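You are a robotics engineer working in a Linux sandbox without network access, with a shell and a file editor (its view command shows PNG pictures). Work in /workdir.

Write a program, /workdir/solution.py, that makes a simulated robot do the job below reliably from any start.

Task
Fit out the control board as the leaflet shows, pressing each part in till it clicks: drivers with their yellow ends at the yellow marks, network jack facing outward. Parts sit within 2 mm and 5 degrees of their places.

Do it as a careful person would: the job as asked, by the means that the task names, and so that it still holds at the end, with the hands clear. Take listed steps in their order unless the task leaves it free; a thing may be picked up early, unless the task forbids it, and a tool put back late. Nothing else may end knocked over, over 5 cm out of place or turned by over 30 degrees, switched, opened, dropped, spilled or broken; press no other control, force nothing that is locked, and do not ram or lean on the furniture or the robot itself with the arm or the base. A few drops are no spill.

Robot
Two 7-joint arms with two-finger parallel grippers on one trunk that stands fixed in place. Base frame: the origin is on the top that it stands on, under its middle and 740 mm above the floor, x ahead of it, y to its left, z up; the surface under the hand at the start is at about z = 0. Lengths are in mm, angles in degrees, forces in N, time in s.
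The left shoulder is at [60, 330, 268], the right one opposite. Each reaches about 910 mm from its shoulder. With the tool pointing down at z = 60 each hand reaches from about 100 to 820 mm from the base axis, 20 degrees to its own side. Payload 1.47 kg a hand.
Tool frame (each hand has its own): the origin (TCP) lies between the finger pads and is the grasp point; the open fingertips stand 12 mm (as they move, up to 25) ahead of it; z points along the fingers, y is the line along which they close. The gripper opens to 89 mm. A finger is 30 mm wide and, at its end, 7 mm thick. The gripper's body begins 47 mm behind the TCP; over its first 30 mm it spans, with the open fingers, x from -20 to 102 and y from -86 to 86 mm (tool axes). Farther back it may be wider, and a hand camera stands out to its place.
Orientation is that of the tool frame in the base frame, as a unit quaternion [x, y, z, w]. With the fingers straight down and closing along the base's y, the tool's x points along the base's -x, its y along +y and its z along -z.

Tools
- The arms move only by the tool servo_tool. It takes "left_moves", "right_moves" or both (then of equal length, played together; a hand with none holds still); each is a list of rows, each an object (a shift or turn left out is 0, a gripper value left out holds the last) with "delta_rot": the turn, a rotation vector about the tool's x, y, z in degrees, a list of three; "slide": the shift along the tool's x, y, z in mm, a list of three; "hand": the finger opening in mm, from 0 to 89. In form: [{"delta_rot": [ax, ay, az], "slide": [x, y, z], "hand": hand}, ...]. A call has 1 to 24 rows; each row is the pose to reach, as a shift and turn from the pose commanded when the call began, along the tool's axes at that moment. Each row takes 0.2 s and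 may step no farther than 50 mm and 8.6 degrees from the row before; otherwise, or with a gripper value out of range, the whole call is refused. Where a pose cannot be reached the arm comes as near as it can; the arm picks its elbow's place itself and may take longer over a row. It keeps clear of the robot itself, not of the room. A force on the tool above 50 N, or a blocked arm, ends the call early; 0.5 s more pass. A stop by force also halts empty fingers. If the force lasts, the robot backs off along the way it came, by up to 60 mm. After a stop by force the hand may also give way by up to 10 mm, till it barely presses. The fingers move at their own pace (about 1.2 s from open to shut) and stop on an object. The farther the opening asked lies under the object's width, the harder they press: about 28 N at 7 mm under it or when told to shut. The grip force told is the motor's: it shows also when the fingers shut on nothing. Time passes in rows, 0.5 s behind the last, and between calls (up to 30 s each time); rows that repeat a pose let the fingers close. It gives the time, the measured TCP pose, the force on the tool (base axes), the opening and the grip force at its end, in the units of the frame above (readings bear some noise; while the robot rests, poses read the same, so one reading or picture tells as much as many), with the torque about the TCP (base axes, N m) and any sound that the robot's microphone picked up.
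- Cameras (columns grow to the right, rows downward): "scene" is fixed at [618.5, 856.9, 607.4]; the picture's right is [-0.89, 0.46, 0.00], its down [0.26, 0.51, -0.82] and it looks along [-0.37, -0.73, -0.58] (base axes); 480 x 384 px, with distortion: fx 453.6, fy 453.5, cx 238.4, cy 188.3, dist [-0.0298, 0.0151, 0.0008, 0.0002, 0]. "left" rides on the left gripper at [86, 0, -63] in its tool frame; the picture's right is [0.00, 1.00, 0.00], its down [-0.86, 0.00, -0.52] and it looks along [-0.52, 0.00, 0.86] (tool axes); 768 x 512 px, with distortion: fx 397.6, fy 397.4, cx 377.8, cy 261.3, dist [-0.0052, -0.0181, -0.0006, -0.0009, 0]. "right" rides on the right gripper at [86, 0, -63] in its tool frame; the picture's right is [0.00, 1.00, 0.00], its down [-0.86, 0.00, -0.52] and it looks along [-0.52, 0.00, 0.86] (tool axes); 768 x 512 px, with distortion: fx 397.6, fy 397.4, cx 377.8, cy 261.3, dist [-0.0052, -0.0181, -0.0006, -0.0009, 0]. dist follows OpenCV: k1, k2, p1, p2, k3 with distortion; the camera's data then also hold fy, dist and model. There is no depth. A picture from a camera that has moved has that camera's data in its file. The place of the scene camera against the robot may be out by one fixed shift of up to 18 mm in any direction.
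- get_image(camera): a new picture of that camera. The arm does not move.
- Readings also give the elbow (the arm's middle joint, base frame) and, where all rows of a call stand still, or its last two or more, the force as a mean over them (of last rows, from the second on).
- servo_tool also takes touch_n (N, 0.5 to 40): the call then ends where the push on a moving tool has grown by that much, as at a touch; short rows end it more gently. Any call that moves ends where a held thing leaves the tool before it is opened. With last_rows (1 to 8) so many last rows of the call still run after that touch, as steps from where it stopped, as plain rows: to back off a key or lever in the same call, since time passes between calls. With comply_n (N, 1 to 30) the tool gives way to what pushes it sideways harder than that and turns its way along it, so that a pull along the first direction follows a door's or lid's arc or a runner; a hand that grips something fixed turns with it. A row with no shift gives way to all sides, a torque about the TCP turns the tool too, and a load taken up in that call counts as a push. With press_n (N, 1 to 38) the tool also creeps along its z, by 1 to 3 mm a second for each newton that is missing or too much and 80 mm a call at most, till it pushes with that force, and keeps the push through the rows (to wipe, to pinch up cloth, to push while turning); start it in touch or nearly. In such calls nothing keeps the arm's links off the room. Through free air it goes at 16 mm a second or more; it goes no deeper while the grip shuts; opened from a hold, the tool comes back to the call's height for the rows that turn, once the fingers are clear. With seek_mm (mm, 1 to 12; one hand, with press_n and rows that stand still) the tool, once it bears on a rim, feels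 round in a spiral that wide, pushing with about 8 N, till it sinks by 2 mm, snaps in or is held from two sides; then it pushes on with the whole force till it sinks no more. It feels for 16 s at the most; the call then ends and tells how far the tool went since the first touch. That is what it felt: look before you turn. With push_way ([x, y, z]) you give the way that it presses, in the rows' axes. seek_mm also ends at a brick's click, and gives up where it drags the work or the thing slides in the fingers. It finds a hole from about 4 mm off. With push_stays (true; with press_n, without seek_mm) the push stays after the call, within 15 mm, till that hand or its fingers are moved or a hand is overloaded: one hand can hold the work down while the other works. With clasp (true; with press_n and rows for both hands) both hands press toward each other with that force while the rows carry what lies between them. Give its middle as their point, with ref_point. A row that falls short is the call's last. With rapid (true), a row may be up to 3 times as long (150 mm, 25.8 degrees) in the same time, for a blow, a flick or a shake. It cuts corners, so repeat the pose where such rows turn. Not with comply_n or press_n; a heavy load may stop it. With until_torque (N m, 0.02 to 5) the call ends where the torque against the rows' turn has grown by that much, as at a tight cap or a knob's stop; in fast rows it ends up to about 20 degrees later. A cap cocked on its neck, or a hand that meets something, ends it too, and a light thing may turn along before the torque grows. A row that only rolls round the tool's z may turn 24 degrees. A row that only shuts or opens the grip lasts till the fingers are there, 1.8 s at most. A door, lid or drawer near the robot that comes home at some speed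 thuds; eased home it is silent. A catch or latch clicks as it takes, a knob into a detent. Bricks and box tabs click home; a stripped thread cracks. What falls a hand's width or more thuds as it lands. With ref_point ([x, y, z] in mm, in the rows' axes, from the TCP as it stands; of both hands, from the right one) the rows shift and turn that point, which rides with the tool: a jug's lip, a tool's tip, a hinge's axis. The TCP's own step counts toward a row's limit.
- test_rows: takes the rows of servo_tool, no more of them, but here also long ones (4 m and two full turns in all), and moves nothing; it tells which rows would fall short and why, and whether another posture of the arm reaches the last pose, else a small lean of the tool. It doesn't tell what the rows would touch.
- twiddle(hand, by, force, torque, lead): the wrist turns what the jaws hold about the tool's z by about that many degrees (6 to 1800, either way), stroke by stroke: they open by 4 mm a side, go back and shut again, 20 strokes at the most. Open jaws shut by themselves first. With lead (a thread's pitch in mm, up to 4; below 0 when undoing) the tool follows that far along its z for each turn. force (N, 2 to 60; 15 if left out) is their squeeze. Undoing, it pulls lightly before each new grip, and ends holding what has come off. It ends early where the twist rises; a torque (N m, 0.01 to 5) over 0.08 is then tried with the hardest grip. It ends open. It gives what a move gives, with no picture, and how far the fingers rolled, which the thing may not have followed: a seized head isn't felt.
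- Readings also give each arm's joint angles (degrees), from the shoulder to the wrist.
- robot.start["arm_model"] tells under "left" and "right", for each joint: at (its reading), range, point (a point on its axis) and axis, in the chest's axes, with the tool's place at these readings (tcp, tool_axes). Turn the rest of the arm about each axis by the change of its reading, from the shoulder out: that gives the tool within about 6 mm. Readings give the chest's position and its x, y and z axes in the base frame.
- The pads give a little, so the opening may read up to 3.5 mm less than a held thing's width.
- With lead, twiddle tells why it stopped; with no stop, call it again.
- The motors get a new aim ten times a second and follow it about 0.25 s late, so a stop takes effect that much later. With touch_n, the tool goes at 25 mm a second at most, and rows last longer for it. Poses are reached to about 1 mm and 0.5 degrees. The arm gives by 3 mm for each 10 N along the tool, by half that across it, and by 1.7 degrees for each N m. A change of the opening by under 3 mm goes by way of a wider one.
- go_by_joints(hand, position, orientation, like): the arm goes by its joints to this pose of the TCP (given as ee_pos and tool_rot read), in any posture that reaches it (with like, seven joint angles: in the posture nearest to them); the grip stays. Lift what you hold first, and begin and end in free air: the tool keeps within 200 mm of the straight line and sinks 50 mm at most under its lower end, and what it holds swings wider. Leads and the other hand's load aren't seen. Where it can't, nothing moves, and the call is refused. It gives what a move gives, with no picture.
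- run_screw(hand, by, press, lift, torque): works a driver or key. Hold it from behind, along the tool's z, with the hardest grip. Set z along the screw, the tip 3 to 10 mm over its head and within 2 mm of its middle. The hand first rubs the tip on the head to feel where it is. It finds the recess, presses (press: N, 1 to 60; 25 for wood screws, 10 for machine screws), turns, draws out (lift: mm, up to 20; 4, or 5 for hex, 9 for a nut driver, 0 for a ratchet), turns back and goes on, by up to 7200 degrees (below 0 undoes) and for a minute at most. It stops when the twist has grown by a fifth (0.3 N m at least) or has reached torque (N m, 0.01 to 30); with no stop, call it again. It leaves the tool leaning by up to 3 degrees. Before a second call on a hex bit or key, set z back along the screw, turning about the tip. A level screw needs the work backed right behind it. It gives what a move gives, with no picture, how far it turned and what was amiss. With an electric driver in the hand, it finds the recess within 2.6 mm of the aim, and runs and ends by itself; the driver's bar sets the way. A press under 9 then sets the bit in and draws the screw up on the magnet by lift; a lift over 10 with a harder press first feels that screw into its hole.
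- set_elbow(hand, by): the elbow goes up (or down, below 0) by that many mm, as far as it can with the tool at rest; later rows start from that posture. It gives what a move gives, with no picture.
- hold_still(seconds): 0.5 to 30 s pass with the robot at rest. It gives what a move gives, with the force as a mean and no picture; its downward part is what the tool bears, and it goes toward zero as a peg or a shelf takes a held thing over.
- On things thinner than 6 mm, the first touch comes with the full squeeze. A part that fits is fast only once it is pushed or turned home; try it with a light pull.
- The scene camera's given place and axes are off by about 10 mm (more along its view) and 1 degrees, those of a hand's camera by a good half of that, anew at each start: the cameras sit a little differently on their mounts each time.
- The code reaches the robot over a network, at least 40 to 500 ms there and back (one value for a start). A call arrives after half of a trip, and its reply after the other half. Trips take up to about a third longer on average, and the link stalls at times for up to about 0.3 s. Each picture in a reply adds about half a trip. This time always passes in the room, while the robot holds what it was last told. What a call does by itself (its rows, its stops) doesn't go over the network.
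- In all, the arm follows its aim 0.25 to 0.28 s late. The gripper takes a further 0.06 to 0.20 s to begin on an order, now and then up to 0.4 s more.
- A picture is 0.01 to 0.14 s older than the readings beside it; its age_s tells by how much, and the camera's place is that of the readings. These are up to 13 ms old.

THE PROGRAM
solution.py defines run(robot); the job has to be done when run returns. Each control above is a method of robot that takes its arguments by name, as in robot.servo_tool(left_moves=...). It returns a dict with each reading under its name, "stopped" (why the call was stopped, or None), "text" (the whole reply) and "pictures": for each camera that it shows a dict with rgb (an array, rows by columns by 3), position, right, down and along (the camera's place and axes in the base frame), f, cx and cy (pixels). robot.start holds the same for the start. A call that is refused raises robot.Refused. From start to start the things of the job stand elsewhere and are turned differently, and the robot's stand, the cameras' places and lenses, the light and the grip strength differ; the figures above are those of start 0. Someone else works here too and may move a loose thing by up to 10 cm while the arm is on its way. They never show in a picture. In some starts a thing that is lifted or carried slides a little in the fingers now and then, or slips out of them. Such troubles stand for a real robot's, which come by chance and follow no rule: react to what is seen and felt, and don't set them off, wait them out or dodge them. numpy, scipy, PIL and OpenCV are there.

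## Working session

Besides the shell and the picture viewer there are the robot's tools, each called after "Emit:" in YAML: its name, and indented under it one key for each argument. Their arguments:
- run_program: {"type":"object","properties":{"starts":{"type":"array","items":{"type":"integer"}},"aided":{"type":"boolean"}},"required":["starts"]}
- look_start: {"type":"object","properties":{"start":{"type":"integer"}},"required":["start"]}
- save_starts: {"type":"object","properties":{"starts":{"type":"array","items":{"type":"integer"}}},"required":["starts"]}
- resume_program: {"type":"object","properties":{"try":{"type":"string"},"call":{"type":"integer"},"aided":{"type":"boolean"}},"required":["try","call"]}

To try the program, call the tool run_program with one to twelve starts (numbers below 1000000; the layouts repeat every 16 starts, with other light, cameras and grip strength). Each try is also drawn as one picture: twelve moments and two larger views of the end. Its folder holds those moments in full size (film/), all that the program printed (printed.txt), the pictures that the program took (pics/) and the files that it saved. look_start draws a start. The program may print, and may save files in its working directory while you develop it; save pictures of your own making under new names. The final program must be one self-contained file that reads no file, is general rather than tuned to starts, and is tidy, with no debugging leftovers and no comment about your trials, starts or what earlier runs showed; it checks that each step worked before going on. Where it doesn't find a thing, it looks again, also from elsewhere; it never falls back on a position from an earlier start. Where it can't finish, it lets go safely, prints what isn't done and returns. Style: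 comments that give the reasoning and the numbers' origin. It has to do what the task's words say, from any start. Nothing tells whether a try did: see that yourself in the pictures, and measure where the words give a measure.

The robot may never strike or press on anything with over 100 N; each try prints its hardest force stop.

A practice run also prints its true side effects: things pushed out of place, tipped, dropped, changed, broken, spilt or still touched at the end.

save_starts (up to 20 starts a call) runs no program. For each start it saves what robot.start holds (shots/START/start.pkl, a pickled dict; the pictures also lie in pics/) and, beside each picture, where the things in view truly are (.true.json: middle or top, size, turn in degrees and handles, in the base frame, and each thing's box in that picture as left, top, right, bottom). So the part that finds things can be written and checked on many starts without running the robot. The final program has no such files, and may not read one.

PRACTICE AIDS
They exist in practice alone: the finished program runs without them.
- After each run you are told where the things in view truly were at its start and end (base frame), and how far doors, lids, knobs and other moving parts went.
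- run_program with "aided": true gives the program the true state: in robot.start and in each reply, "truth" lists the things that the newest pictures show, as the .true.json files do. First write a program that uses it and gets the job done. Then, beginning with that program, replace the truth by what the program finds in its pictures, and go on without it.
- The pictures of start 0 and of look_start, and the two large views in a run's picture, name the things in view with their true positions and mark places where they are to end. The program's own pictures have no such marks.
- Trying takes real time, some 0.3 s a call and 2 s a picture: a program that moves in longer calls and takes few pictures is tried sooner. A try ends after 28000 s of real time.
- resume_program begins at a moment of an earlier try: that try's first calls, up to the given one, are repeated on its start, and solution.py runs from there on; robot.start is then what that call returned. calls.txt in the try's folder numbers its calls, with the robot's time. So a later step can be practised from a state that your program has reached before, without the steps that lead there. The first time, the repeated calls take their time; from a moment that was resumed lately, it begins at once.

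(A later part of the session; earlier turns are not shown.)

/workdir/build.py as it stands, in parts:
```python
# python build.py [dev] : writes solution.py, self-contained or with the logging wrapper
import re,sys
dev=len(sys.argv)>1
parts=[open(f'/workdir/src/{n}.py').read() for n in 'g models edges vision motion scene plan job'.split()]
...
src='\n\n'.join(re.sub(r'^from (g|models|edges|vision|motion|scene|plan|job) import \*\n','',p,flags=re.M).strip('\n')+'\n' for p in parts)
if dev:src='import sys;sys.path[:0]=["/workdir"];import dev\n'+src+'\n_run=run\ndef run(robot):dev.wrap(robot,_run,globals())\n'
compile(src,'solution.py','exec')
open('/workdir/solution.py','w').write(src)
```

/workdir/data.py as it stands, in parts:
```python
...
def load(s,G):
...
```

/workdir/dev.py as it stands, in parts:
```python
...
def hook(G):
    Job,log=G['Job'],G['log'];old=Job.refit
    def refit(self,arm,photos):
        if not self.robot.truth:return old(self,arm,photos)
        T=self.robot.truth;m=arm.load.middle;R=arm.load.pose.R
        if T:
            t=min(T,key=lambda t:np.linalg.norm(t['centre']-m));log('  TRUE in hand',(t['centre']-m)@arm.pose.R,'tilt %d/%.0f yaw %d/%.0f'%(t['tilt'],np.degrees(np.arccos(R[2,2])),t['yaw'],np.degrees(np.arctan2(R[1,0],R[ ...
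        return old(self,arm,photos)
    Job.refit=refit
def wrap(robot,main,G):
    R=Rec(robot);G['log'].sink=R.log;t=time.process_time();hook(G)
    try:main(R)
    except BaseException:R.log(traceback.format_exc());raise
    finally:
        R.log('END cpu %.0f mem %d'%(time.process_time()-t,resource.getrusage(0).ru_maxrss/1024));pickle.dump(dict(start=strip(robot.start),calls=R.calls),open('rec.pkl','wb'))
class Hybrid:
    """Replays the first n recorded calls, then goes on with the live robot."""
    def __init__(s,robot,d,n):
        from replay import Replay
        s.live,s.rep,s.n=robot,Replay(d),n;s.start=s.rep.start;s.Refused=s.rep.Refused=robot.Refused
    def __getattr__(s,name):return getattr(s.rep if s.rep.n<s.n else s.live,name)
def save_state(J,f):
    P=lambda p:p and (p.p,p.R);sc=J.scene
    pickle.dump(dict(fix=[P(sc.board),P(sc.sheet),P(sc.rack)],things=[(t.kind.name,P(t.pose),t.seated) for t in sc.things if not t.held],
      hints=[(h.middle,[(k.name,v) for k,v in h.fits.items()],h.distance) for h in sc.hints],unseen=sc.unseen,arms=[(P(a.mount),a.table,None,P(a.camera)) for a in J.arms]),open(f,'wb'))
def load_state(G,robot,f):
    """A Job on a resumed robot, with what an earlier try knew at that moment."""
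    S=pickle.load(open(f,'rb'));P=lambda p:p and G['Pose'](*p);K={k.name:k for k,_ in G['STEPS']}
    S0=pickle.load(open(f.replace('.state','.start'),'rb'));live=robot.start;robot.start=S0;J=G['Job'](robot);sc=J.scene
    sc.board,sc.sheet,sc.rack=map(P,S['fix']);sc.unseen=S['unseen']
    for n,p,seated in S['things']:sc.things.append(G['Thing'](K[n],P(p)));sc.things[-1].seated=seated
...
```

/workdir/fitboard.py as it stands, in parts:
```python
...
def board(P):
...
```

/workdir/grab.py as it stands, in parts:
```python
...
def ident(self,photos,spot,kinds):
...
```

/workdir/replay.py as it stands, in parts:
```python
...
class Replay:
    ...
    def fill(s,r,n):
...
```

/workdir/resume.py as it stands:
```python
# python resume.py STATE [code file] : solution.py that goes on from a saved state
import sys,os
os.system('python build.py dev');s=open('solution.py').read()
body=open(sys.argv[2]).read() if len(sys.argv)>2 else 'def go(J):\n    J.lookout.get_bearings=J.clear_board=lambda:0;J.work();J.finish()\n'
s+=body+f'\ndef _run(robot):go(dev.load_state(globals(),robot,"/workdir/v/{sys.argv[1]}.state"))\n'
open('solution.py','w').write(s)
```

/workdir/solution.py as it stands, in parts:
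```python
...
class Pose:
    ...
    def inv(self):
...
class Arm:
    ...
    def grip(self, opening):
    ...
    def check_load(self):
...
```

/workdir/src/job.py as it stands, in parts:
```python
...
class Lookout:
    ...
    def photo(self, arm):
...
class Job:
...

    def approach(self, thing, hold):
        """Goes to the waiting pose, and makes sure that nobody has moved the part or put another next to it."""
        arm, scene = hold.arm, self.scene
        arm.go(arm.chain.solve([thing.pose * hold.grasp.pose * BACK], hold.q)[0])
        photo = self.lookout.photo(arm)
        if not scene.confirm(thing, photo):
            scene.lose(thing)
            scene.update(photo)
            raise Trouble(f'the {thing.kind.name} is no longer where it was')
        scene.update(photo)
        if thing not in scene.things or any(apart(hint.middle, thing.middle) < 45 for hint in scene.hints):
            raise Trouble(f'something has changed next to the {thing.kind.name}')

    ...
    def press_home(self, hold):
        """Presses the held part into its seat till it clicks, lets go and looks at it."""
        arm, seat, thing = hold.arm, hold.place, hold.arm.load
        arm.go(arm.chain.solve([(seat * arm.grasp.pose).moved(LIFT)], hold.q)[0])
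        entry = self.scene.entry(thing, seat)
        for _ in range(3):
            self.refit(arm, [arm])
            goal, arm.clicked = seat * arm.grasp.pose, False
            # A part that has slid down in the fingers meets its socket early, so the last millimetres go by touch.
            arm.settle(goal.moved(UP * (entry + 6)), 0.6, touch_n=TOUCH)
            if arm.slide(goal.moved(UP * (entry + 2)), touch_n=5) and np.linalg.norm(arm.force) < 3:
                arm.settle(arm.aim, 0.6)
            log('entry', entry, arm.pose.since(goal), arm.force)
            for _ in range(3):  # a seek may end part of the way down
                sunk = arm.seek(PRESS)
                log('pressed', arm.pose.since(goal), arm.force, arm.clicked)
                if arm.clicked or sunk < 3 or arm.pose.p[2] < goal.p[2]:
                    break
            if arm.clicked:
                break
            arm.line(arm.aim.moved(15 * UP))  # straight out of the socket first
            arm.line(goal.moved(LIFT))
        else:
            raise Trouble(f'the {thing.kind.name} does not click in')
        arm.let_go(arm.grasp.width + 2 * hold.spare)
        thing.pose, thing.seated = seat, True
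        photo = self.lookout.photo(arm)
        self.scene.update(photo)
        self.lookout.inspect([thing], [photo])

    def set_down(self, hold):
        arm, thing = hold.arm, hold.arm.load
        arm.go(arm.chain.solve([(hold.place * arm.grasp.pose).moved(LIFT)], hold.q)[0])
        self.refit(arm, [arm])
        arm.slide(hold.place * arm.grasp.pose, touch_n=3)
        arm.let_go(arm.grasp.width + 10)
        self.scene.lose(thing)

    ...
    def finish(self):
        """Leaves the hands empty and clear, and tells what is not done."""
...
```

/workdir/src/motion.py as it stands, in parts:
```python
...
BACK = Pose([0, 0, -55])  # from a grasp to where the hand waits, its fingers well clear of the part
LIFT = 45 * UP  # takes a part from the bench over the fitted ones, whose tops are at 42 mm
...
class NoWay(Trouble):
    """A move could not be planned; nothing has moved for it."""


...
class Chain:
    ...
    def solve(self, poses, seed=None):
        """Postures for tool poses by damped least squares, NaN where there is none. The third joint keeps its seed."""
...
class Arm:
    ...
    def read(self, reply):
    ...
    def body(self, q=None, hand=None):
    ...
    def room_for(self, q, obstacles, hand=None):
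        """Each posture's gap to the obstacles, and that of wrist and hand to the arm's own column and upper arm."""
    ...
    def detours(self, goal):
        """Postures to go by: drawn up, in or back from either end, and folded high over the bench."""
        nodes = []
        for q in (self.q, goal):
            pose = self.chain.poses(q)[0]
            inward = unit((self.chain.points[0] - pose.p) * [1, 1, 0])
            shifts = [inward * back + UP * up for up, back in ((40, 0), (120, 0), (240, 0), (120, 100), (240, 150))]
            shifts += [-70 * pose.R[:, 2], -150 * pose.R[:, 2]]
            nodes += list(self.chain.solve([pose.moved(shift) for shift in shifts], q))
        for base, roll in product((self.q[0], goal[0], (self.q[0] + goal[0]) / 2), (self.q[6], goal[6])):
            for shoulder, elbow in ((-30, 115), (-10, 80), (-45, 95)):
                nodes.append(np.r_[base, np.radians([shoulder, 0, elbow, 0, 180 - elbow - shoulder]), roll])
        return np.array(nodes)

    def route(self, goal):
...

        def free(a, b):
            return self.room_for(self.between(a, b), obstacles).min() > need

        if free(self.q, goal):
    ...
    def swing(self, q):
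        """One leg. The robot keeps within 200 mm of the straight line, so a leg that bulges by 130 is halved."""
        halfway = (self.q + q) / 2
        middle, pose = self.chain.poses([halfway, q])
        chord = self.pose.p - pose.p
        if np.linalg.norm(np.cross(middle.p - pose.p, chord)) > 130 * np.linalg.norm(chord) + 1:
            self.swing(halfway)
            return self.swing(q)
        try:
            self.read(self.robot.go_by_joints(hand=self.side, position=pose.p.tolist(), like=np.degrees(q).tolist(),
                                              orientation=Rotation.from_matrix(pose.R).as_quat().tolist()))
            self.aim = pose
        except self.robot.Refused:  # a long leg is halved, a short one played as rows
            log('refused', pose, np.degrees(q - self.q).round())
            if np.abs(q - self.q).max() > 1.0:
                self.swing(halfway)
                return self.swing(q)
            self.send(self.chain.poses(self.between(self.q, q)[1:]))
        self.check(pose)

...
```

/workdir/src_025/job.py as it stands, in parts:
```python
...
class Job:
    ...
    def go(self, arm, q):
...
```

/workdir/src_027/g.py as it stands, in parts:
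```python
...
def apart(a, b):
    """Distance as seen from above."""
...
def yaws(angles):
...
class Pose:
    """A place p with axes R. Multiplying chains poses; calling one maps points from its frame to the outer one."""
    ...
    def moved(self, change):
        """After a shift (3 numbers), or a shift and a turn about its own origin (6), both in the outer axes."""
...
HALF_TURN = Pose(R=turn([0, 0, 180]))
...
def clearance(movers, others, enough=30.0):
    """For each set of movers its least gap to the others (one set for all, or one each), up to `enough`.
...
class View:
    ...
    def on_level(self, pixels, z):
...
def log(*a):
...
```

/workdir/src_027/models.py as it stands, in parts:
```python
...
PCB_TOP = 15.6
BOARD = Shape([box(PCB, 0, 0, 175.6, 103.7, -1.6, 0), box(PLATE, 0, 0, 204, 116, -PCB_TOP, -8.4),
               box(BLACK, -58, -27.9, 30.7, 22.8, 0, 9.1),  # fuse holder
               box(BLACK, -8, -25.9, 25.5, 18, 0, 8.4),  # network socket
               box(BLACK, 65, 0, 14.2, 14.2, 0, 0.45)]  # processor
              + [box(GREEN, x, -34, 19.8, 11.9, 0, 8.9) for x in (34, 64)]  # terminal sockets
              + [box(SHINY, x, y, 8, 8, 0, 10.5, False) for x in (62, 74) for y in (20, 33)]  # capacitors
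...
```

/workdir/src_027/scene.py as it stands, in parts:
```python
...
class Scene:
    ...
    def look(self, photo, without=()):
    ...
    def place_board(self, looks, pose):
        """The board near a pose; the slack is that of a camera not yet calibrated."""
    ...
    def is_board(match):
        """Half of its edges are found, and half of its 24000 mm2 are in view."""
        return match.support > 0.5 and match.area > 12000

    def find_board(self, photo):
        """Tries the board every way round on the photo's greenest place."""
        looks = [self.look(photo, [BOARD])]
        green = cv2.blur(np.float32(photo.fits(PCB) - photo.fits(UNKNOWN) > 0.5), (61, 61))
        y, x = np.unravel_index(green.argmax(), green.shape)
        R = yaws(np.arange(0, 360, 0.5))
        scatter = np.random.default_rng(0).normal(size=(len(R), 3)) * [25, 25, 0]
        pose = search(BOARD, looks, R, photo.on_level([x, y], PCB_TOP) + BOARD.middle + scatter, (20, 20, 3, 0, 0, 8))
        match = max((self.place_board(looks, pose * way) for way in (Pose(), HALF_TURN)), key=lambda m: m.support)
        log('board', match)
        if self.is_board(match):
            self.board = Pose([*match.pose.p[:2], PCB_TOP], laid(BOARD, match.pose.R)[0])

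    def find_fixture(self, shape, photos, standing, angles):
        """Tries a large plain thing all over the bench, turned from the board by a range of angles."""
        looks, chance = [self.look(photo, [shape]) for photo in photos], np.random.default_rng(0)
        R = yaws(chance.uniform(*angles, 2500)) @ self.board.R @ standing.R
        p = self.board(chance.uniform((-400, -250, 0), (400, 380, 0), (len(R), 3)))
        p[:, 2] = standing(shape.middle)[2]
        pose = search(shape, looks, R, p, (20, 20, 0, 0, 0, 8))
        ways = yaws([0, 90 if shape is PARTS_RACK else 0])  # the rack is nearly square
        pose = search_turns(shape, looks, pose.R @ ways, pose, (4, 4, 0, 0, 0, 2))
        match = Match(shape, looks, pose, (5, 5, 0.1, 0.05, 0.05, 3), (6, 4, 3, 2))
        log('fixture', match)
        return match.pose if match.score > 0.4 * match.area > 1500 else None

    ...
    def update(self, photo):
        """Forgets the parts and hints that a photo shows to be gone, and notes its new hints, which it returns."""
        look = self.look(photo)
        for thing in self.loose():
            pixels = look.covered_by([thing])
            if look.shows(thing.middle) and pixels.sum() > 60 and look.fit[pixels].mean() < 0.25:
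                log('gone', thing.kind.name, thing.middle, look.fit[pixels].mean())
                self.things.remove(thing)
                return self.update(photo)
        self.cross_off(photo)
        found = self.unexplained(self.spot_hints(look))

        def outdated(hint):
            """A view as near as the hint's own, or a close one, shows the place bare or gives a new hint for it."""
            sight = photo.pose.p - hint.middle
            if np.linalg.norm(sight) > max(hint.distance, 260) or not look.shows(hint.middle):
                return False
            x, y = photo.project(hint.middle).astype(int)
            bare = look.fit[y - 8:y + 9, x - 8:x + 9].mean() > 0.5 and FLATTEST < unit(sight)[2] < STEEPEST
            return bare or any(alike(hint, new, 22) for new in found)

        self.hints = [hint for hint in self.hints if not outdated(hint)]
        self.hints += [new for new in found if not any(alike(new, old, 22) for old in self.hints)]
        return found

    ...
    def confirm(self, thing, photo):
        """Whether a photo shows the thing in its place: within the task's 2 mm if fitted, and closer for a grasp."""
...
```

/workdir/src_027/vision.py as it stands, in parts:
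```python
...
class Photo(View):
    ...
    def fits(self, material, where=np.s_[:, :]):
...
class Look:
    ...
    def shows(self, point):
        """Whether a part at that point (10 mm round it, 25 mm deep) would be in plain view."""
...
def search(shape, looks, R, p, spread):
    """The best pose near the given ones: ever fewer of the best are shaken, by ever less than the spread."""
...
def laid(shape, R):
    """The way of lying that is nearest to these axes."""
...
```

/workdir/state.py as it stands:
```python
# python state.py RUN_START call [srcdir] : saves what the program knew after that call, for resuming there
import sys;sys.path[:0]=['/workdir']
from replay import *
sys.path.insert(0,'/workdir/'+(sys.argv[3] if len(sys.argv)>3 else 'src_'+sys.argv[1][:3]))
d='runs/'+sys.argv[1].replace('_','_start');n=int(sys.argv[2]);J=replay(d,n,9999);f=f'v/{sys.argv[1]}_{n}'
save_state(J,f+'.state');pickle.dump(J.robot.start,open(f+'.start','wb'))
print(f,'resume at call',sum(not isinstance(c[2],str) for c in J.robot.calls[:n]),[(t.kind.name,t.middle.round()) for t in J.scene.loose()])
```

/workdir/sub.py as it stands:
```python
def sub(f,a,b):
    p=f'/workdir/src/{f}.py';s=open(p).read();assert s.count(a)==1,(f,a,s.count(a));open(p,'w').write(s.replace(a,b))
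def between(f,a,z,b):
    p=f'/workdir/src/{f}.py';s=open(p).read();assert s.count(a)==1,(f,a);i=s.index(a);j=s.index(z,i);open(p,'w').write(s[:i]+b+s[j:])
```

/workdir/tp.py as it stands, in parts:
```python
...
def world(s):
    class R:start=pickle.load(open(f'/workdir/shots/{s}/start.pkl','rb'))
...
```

```bash
cd /workdir; cat > d2.py <<'E'
# which refusals of go_by_joints ended in rows, and how those went
import glob,re
for d in sorted(glob.glob('runs/02[0-7]_start*')):
    try:L=open(d+'/log.txt').read().split('\n')
    except Exception:continue
    for i,l in enumerate(L):
        if ' refused ' in l:
            v=[float(x) for x in re.findall(r'-?\d+\.?\d*',l.split('[')[-1])]
            if max(map(abs,v))<58:print(d[5:],re.sub(' +',' ',l)[:150],'|',L[i+1][:110] if '>>' in L[i+1] else '')
E
python d2.py; cat runs/027_start*/rec.pkl | strings | grep -o "it found no way.*\|no posture.*" | sort | uniq -c | head; python lg.py 027_53 318 345 | cut -c1-300; grep -c "no meeting" runs/02[5-7]*/log.txt | grep -v ":0"
```

```text
027_start50  259.8 #149 refused [372.3 351.2 134.8] [-61.9 9.8 112.7] [-24. 15. 46. 6. 4. 11. -34.] |  263.6 #150    >> servo_tool ['left hand out of reach, approached as far as the arm can: row 13 (row 13: the a
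516.7 #324 closed left 22.0 21.9 [-0.33 0. 0.2] [-0.5 -0.1 0.8]
523.2 #328 refit [0.05 0.59 -0.13 0.05 0.32 -0.03] 257 353 0.85
523.2 #328 no meeting [79.82 19.43 0. 119.68 39.09 65.38 133.43] [138.81 3.41 0. 146.29 -23.47 78.21 -95.97]
525.4 #330 refit [-0.16 0.63 -0.09 0.09 0.11 -0.05] 253 329 0.88
525.4 #330 no meeting [66.49 26.07 0. 114.35 40.77 78.93 133.11] [127.55 -22.19 0. 167.42 -37.26 63.9 -102.13]
525.4 #330 no meeting [67.27 35.08 0. 85.83 6.51 91.13 148.29] [114.75 -3.8 0. 168.04 -58.54 76.56 -71.96]
529.2 #332 refit [0.07 0.81 -0.04 0.08 -0.16 -0.08] 239 353 0.81
532.2 #335 refit [0.28 0.76 -0.1 0.12 0.18 -0.01] 425 589 0.71
532.2 #335 TROUBLE the terminal block leaves no room for the other hand
532.2 #335 ===== terminal block (34 -34 1.4)
539.4 #339 refit [0.1 0.23 0.12 0.05 -0.14 -0.15] 265 352 0.83
runs/025_start21/log.txt:2
runs/026_start43/log.txt:1
runs/027_start52/log.txt:1
runs/027_start53/log.txt:3bash: strings: command not found
```

```bash
cd /workdir; cat > d3.py <<'E'
from tp import *
J=world(2);L,R=J.arms
R.q=np.radians([72,33,0,98,-27,26,69]);R.opening=20;L.opening=20
a=np.radians([11,18,-46,96,7,101,-37]);b=a+np.radians([-24,15,46,6,4,11,-34])
for s in np.linspace(-1,1,11):
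    A=L.body(a+s*(b-a));B=R.body();G=np.array([clearance(A[:,None],B[j:j+1],200) for j in range(len(B))]).T
    print('%.1f'%s,'%.0f'%G.min(),np.unravel_index(G.argmin(),G.shape),'%.0f'%G[:8,:8].min(),np.unravel_index(G[:8,:8].argmin(),(8,8)))
E
python d3.py
```

```text
-1.0 65 (2, 16) 67 (3, 7)
-0.8 63 (3, 7) 63 (3, 7)
-0.6 58 (3, 7) 58 (3, 7)
-0.4 53 (3, 7) 53 (3, 7)
-0.2 47 (3, 7) 47 (3, 7)
0.0 42 (3, 7) 42 (3, 7)
0.2 37 (3, 7) 37 (3, 7)
0.4 35 (3, 7) 35 (3, 7)
0.6 33 (3, 7) 33 (3, 7)
0.8 34 (3, 7) 34 (3, 7)
1.0 36 (2, 6) 36 (2, 6)
```

```bash
cd /workdir; python - <<'E'
from sub import *
sub('motion','''        def free(a, b):
            return self.room_for(self.between(a, b), obstacles).min() > need
''','''        def free(a, b):  # out of a tighter place, it will do that the room only grows
            room = self.room_for(self.between(a, b), obstacles)
            return room[-1] > need and (room > np.minimum(need, np.maximum.accumulate(room) - 0.5)).all()
''')
sub('motion','''        except self.robot.Refused:  # a long leg is halved, a short one played as rows
            log('refused', pose, np.degrees(q - self.q).round())
            if np.abs(q - self.q).max() > 1.0:
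                self.swing(halfway)
                return self.swing(q)
''','''        except self.robot.Refused:  # a long leg is halved; a short one is played as rows, which leave the elbow alone
            log('refused', pose, np.degrees(q - self.q).round())
            if np.abs(q - self.q).max() > 1.0:
                self.swing(halfway)
                return self.swing(q)
            if abs(q[2] - self.q[2]) > np.radians(10):
                raise NoWay(f'the robot finds no way for the {self.side} arm') from None
''')
sub('motion','''"""A move could not be planned; nothing has moved for it."""''','''"""No way was found for a move; the arm is still in free air."""''')
sub('motion','''            shifts += [-70 * pose.R[:, 2], -150 * pose.R[:, 2]]
            nodes += list(self.chain.solve([pose.moved(shift) for shift in shifts], q))
''','''            shifts += [-70 * pose.R[:, 2], -150 * pose.R[:, 2]]
            nodes += list(self.chain.solve([pose.moved(shift) for shift in shifts], q))
            nodes += [q + np.eye(7)[0] * np.radians(angle) for angle in (-20, 20)]
''')
sub('motion','"""Postures to go by: drawn up, in or back from either end, and folded high over the bench."""','"""Postures to go by: drawn up, in, back or aside from either end, and folded high over the bench."""')
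between('scene','    def find_board(self, photo):','    def find_fixture(','''    def find_board(self, photo):
        """Tries the board every way round on the photo's greenest places, most of which are the leaflet's figures."""
        looks, matches = [self.look(photo, [BOARD])], []
        green = cv2.blur(np.float32(photo.fits(PCB) - photo.fits(UNKNOWN) > 0.5), (61, 61))
        R = yaws(np.arange(0, 360, 0.5))
        scatter = np.random.default_rng(0).normal(size=(len(R), 3)) * [25, 25, 0]
        while len(matches) < 12 and green.max() > 0.1 and not any(match.support > 0.7 for match in matches):
            y, x = np.unravel_index(green.argmax(), green.shape)
            green[max(y - 60, 0):y + 60, max(x - 60, 0):x + 60] = 0  # the board is some 170 by 100 pixels
            p = photo.on_level([x, y], PCB_TOP) + BOARD.middle + scatter
            pose = search(BOARD, looks, R, p, (20, 20, 3, 0, 0, 8))
            matches += [self.place_board(looks, pose * way) for way in (Pose(), HALF_TURN)]
        match = max(matches, key=lambda match: match.support, default=None)
        log('board', match, [round(match.support, 2) for match in matches])
        if match and self.is_board(match):
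            self.board = Pose([*match.pose.p[:2], PCB_TOP], laid(BOARD, match.pose.R)[0])

''')
sub('scene','''        """Half of its edges are found, and half of its 24000 mm2 are in view."""
        return match.support > 0.5 and match.area > 12000''','''        """Half of its 24000 mm2 are in view, and more of its edges are found than on a figure of it (under half)."""
        return match.area > 12000 and match.support > 0.55''')
sub('scene','''            if look.shows(thing.middle) and pixels.sum() > 60 and look.fit[pixels].mean() < 0.25:
''','''            discoloured = look.shows(thing.middle) and pixels.sum() > 60 and look.fit[pixels].mean() < 0.25
            if discoloured and not self.confirm(thing, photo):
''')
sub('job','''    def approach(self, thing, hold):
        """Goes to the waiting pose, and makes sure that nobody has moved the part or put another next to it."""
        arm, scene = hold.arm, self.scene
        arm.go(arm.chain.solve([thing.pose * hold.grasp.pose * BACK], hold.q)[0])
''','''    def wait_at(self, hold, pose):
        """Goes to a pose next to a hold; if that fails, the next plan prefers another hold."""
        arm = hold.arm
        try:
            arm.go(arm.chain.solve([pose], hold.q)[0])
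        except NoWay:
            self.planner.failures.append((arm, hold.place * hold.grasp.pose))
            raise

    def approach(self, thing, hold):
        """Goes to the waiting pose, and makes sure that nobody has moved the part or put another next to it."""
        arm, scene = hold.arm, self.scene
        self.wait_at(hold, thing.pose * hold.grasp.pose * BACK)
''')
sub('job','''        arm.go(arm.chain.solve([(seat * arm.grasp.pose).moved(LIFT)], hold.q)[0])
''','''        self.wait_at(hold, (seat * arm.grasp.pose).moved(LIFT))
''')
sub('job','''        arm.go(arm.chain.solve([(hold.place * arm.grasp.pose).moved(LIFT)], hold.q)[0])
''','''        self.wait_at(hold, (hold.place * arm.grasp.pose).moved(LIFT))
''')
E
cat > tb.py <<'E'
# find_board on the first photos of all recorded runs
import sys;sys.path[:0]=['/workdir/src','/workdir']
from replay import *
from job import *
import glob
for d in sorted(glob.glob('runs/02[567]_start*'))[int(sys.argv[1])::2]:
    R=Replay(d);J=Job(R);n=0;s=d[5:];t0=time.time()
    for name,k,r in R.calls:
        if isinstance(r,str):continue
        r=R.fill(r,1)
        if name!='get_image':
            for a in J.arms:a.read(r)
            continue
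        class Rb:get_image=lambda self,camera:r
        J.lookout.robot=Rb();ph=J.lookout.photo([a for a in J.arms if a.side==k['camera']][0]);msg=[];log.sink=lambda *a:msg.append(a);J.scene.board=None
        J.scene.find_board(ph);b=J.scene.board
        if n<2 or b and min(apart(b.p,np.array(x)) for x in([353,219,0],[283,149,0]))>30:s+=' | %s %s'%(b and b.p[:2].round(),msg[0][2])
        n+=1
        if n==3:break
    print(s,'%.0fs'%(time.time()-t0),flush=True)
E
(timeout 570 python tb.py 0 > o1.txt & timeout 570 python tb.py 1 > o2.txt; wait); cat o1.txt o2.txt | tr -d ','
```

```text
025_start16 | [355. 222.] [0.92 0.62] | None [] 1s
025_start21 | [283. 148.] [0.83 0.55] | [285. 148.] [0.83 0.58] 1s
025_start23 | [283. 141.] [0.87 0.63] | [289. 149.] [0.91 0.7] 1s
025_start28 | [356. 220.] [0.92 0.53] | [352. 222.] [0.88 0.57] 1s
026_start33 | [355. 215.] [0.92 0.65] | None [0.77 0.47] 1s
026_start35 | [354. 220.] [0.8 0.55] | None [0.69 0.51 0.44 0.5 0.38 0.49] 1s
026_start37 | [277. 156.] [0.89 0.62] | None [0.89 0.71] 1s
026_start42 | [359. 220.] [0.89 0.48] | None [0.55 0.53 0.61 0.61 0.61 0.6] 1s
026_start45 | [285. 155.] [0.9 0.67] | [281. 157.] [0.89 0.52] 1s
027_start48 | [360. 218.] [0.82 0.62] | [359. 218.] [0.67 0.47 0.44 0.53 0.47 0.66 0.42 0.68] 1s
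027_start50 | [354. 219.] [0.92 0.63] | None [0.45 0.7 0.22 0.19 0.18 0.21] 1s
027_start52 | [357. 217.] [0.88 0.6] | [358. 221.] [0.91 0.68] 2s
027_start54 | [359. 223.] [0.39 0.4 0.37 0.39 0.41 0.39 0.92 0.63] | [356. 214.] [0.46 0.42 0.91 0.6] 3s
027_start56 | [349. 225.] [0.81 0.53] | None [0.73 0.63] 2s
027_start58 | [362. 214.] [0.91 0.6] | None [0.95 0.75] 1s
025_start20 | [353. 217.] [0.87 0.59] | [355. 218.] [0.94 0.64] 1s
025_start22 | [349. 217.] [0.87 0.6] | None [0.82 0.6] 1s
025_start25 | [359. 224.] [0.85 0.38] | [358. 211.] [0.91 0.54] 1s
025_start31 | [354. 218.] [0.93 0.61] | None [0.7 0.67] 1s
026_start34 | [346. 224.] [0.92 0.61] | None [0.04 0.02 1.0 0.83] 2s
026_start36 | [355. 229.] [0.92 0.64] | [360. 215.] [0.95 0.67] 2s
026_start40 | [353. 216.] [0.82 0.55] | None [] 1s
026_start43 | [285. 151.] [0.89 0.64] | [287. 149.] [0.93 0.66] 1s
026_start46 | [358. 218.] [0.75 0.46] | [350. 215.] [0.78 0.47] 1s
027_start49 | [354. 216.] [0.83 0.53] | None [0.75 0.67] 2s
027_start51 | [356. 212.] [0.76 0.51] | None [0.51 0.51 0.48 0.52 0.0 0.0 0.5 0.33 0.47 0.54] 2s
027_start53 | [280. 151.] [0.9 0.64] | [283. 151.] [0.93 0.62] 1s
027_start55 | [278. 153.] [0.89 0.64] | None [0.91 0.74] 1s
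027_start57 | [356. 227.] [0.73 0.54] | None [0.69 0.57 0.23 0.24 0.43 0.48 0.39 0.34 0.69 0.55 0.55 0.69] 2s
027_start59 | [274. 151.] [0.29 0.29 0.9 0.62] | [287. 156.] [0.83 0.62] 1s
```

```bash
cd /workdir; python - <<'E'
from sub import *
sub('scene','''        """Half of its 24000 mm2 are in view, and more of its edges are found than on a figure of it (under half)."""
        return match.area > 12000 and match.support > 0.55''','''        """Half of its edges are found, and half of its 24000 mm2 are in view."""
        return match.support > 0.5 and match.area > 12000''')
sub('scene','''        if match and self.is_board(match):
''','''        if match and self.is_board(match) and match.support > 0.65:  # a figure yields up to half of the edges too
''')
E
python state.py 027_50 152
cat > x2.py <<'E'
def go(J):
    for a in J.arms:log(a.side,np.degrees(a.q),a.room_for(a.q,a.other.body()))
    J.finish()
    for a in J.arms:log(a.side,np.degrees(a.q))
E
python resume.py 027_50_152 x2.py
```

```text
end
v/027_50_152 resume at call 150 [('red driver', array([571., 268.,  11.])), ('network module', array([501., 389.,  12.])), ('blue fuse', array([423.,  48.,   2.]))]
```

Emit:
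resume_program:
  try: "027_start50"
  call: 150

```text
start 50: the program ran to its end; ended at 272 s after 5 calls; force stops 0; side effects: board driver is still touched; picture: runs/029_start50/film.png
truly, at the start (base frame, mm): blue motor driver middle [279.0, 417.0, 11.0], turned 14.0 degrees; blue motor driver middle [269.0, 306.0, 11.0], turned 53.0 degrees; blue motor driver middle [558.0, 325.0, 11.0], turned -3.0 degrees; red motor driver middle [571.0, 269.0, 11.0], turned -169.0 degrees; network module middle [502.0, 390.0, 12.0], turned -35.0 degrees; red fuse middle [559.0, 206.0, 2.0], turned 173.0 degrees; blue fuse middle [423.0, 48.0, 2.0], turned -30.0 degrees; fuse cover middle [154.0, 239.0, 13.0], turned -47.0 degrees; terminal block middle [465.0, 151.0, 11.0], turned -20.0 degrees; terminal block middle [321.0, -4.0, 11.0], turned -155.0 degrees; control board leaflet middle [572.0, 1.0, 133.0], turned -135.0 degrees; fuse rack middle [194.0, 88.0, 7.0], turned -135.0 degrees
truly, at the end (base frame, mm): blue motor driver middle [390.0, 221.0, 29.0], turned -135.0 degrees; blue motor driver middle [294.0, -167.0, 363.0], turned -147.0 degrees; blue motor driver middle [411.0, 243.0, 29.0], turned -135.0 degrees; red motor driver middle [571.0, 269.0, 11.0], turned -169.0 degrees; network module middle [502.0, 390.0, 12.0], turned -35.0 degrees; red fuse middle [559.0, 206.0, 2.0], turned 173.0 degrees; blue fuse middle [423.0, 48.0, 2.0], turned -30.0 degrees; fuse cover middle [154.0, 239.0, 13.0], turned -47.0 degrees; terminal block middle [465.0, 151.0, 11.0], turned -20.0 degrees; terminal block middle [321.0, -4.0, 11.0], turned -155.0 degrees
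Not fitted: blue driver, red driver, network module, blue fuse, red fuse, fuse cover, terminal block, terminal block (None)
```

```bash
cd /workdir; cut -c1-230 runs/029_start50/log.txt | head -30
```

```text
 266.2 #1 left [ 22.6  37.4 -50.9  98.3  20.  112.2 -71.1] [-16.13]
 266.2 #1 right [ 72.4  32.8   0.5  98.2 -26.7  26.4  68.6] [-16.13]
 267.0 #2    >> servo_tool ['left hand out of reach, approached as far as the arm can: row 1 (row 1: the arm would meet the other arm; short by 27.0 mm and 0.0 degrees)']
 267.8 #3    >> servo_tool ['right hand out of reach, approached as far as the arm can: row 1 (row 1: the arm would meet the other arm; short by 27.0 mm and 0.0 degrees)']
 272.4 #5 left [ 35.9   1.9 -92.4  90.    1.9  90.1  -1.3]
 272.4 #5 right [ 35.2 -37.9  -0.2 123.   -0.1  95.1   0.3]
 272.4 #5 END cpu 0 mem 95
```

```bash
cd /workdir; python resume.py 027_57_164
```

```text
(no output)
```

Emit:
resume_program:
  try: "027_start57"
  call: 164

```text
start 57: the program ran to its end; ended at 759 s after 212 calls; force stops 0; side effects: none; picture: runs/030_start57/film.png
truly, at the start (base frame, mm): blue motor driver middle [442.0, 426.0, 11.0], turned -10.0 degrees; blue motor driver middle [514.0, 322.0, 11.0], turned -42.0 degrees; blue motor driver middle [341.0, 401.0, 11.0], turned -39.0 degrees; red motor driver middle [422.0, 377.0, 11.0], turned 86.0 degrees; network module middle [385.0, 436.0, 12.0], turned -63.0 degrees; red fuse middle [451.0, 129.0, 2.0], turned 9.0 degrees; blue fuse middle [415.0, 210.0, 18.0], turned -172.0 degrees; fuse cover middle [398.0, 96.0, 13.0], turned 48.0 degrees; terminal block middle [76.0, -2.0, 11.0], turned -30.0 degrees; terminal block middle [203.0, 269.0, 11.0], turned -21.0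 degrees; control board leaflet middle [585.0, 21.0, 133.0], turned -136.0 degrees; fuse rack middle [194.0, 88.0, 7.0], turned -135.0 degrees
truly, at the end (base frame, mm): blue motor driver middle [390.0, 221.0, 29.0], turned -135.0 degrees; blue motor driver middle [368.0, 200.0, 29.0], turned -135.0 degrees; blue motor driver middle [411.0, 243.0, 29.0], turned -135.0 degrees; red motor driver middle [347.0, 179.0, 29.0], turned -134.0 degrees; network module middle [341.0, 243.0, 29.0], turned -135.0 degrees; red fuse middle [382.0, 287.0, 28.0], turned 45.0 degrees; blue fuse middle [367.0, 273.0, 28.0], turned -135.0 degrees; fuse cover middle [375.0, 280.0, 29.0], turned -135.0 degrees; terminal block middle [305.0, 219.0, 28.0], turned -135.0 degrees; terminal block middle [284.0, 198.0, 28.0], turned -135.0 degrees
```

```bash
cd /workdir; python lg.py 030_57 | grep -v -E "refit|entry|pressed" | cut -c1-200 | head -40
```

```text
333.6 #1 ===== blue fuse (-48 -28 2.9)
333.6 #1 plan blue fuse None
333.6 #1 nudge blue fuse r c-3.0 w0.0 a147 b0.0 lev0.0 sp0 tilt0 tcp[27.7 8.4 13.6] q[54. 49. 0. 78. -0. 53. -81.] [61. -16. -0.]
340.9 #4 confirm blue fuse [-0.05 0.12 -0.27 -0.2 -0.65 -0.5] off 0.16 score 334 area 297 support 0.89
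360.5 #14 ===== blue fuse (-48 -28 2.9)
369.8 #19 identify [501.73 192.09 8.78] blue fuse [489.4 185.3 1.7] [-156.8 -88.1 0.] score 610 area 601 support 0.94
369.8 #19 plan blue fuse (7.2 'r c2.7 w18.4 a14 b3.3 lev0.4 sp5 tilt0 tcp[24.2 0. -3.7] q[50. 53. 0. 72. -0. 55. -153.] ' 'l c2.1 w4.7 a128 b6.5 lev0.0 sp5 tilt0 tcp[0. 3.5 37.4] q[11. -9. 0. 160. -0.
382.0 #22 confirm blue fuse [-0.51 0.08 0.33 -0.44 -0.43 -0.02] off 0.33 score 339 area 282 support 0.95
388.4 #25 closed right 18.5 18.4 [0.04 -0. 0.03] [0.1 0.8 0.1]
391.9 #28 refused [515.9 247.8 84.5] [-116. 28.2 -179.4] [3. -3. -4. 14. 18. -38. 307.]
413.5 #37 closed left 5.5 4.7 [-0.06 0. -0.03] [-0.5 0.7 0.8]
443.2 #51 >> servo_tool ['the left tool went since the first touch: [-0.6 1.3 -4.8]' 'heard: snap' 'sank']
446.4 #54 confirm blue fuse [0.14 0.25 0.15 -1.78 0.11 0.03] off 0.52 score 98 area 99 support 0.64
446.4 #54 ===== red fuse (-68 -28 2.9)
446.4 #54 plan red fuse (8.4 'r c3.3 w18.4 a14 b3.3 lev0.4 sp5 tilt0 tcp[24.2 0. -3.7] q[50. 38. 0. 98. -0. 44. 42.] ' 'l c2.7 w4.7 a128 b6.5 lev0.0 sp3 tilt0 tcp[0. 3.5 37.4] q[8. -7. 0. 158. -0. 29.
455.2 #57 confirm red fuse [-1.02 -0.18 -0.09 0.22 0.54 -0.14] off 0.87 score 311 area 286 support 1.00
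461.7 #60 closed right 18.3 18.4 [-0.26 -0. -0.21] [-0.1 0.1 0.2]
495.3 #78 closed left 5.4 4.7 [-0.38 -0. -0.15] [-1. 0.8 -0.9]
517.1 #88 >> servo_tool ['the left tool went since the first touch: [0.9 0.1 -5.3]' 'heard: snap' 'sank']
520.2 #91 confirm red fuse [0.13 -0.34 0.52 0.05 -0.67 -0.23] off 0.55 score 118 area 99 support 0.58
522.6 #93 confirm blue driver [-0.15 -0.42 0.25 -0.85 1.57 0.18] off 0.45 score 236 area 304 support 0.63
522.6 #93 confirm network module [0.05 0.26 0.64 -0.64 0.38 -0.1] off 0.28 score 315 area 564 support 0.64
522.6 #93 confirm blue driver [0.48 0.18 0.4 0.26 0.21 -0.92] off 0.67 score 206 area 249 support 0.58
522.6 #93 confirm blue driver [0.17 0.21 0.16 1.29 0.31 -0.45] off 0.30 score 245 area 329 support 0.61
522.6 #93 confirm red fuse [0.86 -0.06 0.52 0.48 -0.48 0.3] off 1.00 score 163 area 126 support 0.60
522.6 #93 confirm red driver [-0.08 -0.04 0.26 0.75 0.32 0.16] off 0.31 score 189 area 201 support 0.55
522.6 #93 confirm blue fuse [0.1 0.2 0.06 -0.2 -0.77 0.12] off 0.23 score 104 area 102 support 0.58
522.6 #93 ===== fuse cover (-58 -28 0)
531.4 #97 identify [398.06 95.5 14.47] fuse cover [398.2 96.2 -0.] [-132.5 0. 0.] score 2481 area 2487 support 0.73
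531.4 #97 plan fuse cover (2.5 'l c0.8 w27.5 a420 b13.5 lev0.2 sp5 tilt0 tcp[-0. 0. 36.6] q[35. 10. 0. 141. -0. 29. 82.] ' 'l c1.7 w27.5 a420 b13.5 lev0.2 sp5 tilt0 tcp[-0. 0. 36.6] q[9. -8. 0. 160. -
539.5 #99 confirm fuse cover [-0.65 0.08 -1.01 0.59 0.15 0.37] off 0.48 score 1139 area 1112 support 0.90
546.0 #102 closed left 27.6 27.5 [-0.38 0. -0.32] [-0.4 0. -0.7]
566.0 #112 >> servo_tool ['the left tool went since the first touch: [-0.4 -0.1 -0.9]' 'heard: snap' 'sank']
569.0 #115 confirm fuse cover [0.48 -0.11 -0.93 -0.64 0.75 0.09] off 0.53 score 410 area 1112 support 0.93
569.0 #115 ===== terminal block (34 -34 1.4)
582.2 #121 identify [72.65 -6.36 10.88] terminal block [75.1 -2. 0.1] [-29.3 -0. 0.] score 408 area 678 support 0.56
582.2 #121 plan terminal block None
582.2 #121 shift terminal block l c2.8 w12.8 a52 b7.0 lev4.7 sp5 tilt45 tcp[25.8 -0. 29.] q[68. 25. 0. 124. 28. 71. -160.] l c1.6 w12.8 a52 b7.0 lev4.7 sp5 tilt45 tcp[25.8 -0. 29.] q[59. 25. 0. 125. 4
595.5 #125 confirm terminal block [0.59 -0.46 0.5 -0.73 0.51 -0.93] off 0.59 score 260 area 253 support 0.87
610.9 #134 closed left 13.2 12.8 [-0.6 0. -0.09] [0.3 0.4 -0.1]
```

```bash
cd /workdir; python - <<'E'
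s=open('dev.py').read()
s=s.replace('''    Job.refit=refit
''','''    Job.refit=refit
    Scene=G['Scene'];ident=Scene.identify
    def identify(self,photos,spot,kinds):
        ok=ident(self,photos,spot,kinds);T=log.sink.__self__.truth
        if T:
            m=self.things[-1].middle if ok else spot;t=min(T,key=lambda t:np.linalg.norm(t['centre']-m));R=self.things[-1].pose.R if ok else np.eye(3)
            log('  TRUE','found' if ok else 'REJECTED',t['name'],t['centre'],'off %.1f'%np.linalg.norm(t['centre']-m),'tilt %d/%.0f yaw %d/%.0f'%(t['tilt'],np.degrees(np.arccos(np.clip(R[2,2],-1,1))),t['yaw'],np.degrees(np.arctan2(R[1,0],R[0,0]))))
        return ok
    Scene.identify=identify
    if G.get('STRESS'):
        press=Job.press_home;done=set();Pose=G['Pose']
        def press_home(self,hold):
            arm=hold.arm;key=tuple(hold.place.p.round());rng=np.random.default_rng(int(abs(arm.mount.p.sum()*1e4+sum(key))))
            if key not in done and (done.add(key) or rng.random()<G['STRESS']):
                for _ in range(20):
                    p=self.scene.board([*rng.uniform((-115,-70),(115,70)),rng.uniform(45,70)]);P=Pose(p,G['turn']([0,0,rng.uniform(-50,50)])@hold.place.R)
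                    try:arm.go(arm.chain.solve([P*arm.grasp.pose],hold.q)[0])
                    except G['NoWay']:continue
                    log('STRESS drop',arm.load.kind.name,self.scene.board.inv()(p));arm.grip(arm.grasp.width+8);arm.check_load()
            return press(self,hold)
        Job.press_home=press_home
''')
open('dev.py','w').write(s)
s=open('build.py').read()
s=s.replace("+'\\n_run=run","+f'\\nSTRESS={sys.argv[2] if len(sys.argv)>2 else 0}'+'\\n_run=run")
open('build.py','w').write(s)
E
python build.py dev 0.6; tail -4 solution.py; rm -rf src_031; cp -r src src_031; df -h /workdir | tail -1; du -sh runs
```

```text
STRESS=0.6
_run=run
def run(robot):dev.wrap(robot,_run,globals())
/dev/vda        252G  4.8G   77G   6% /
3.0G	runs
```

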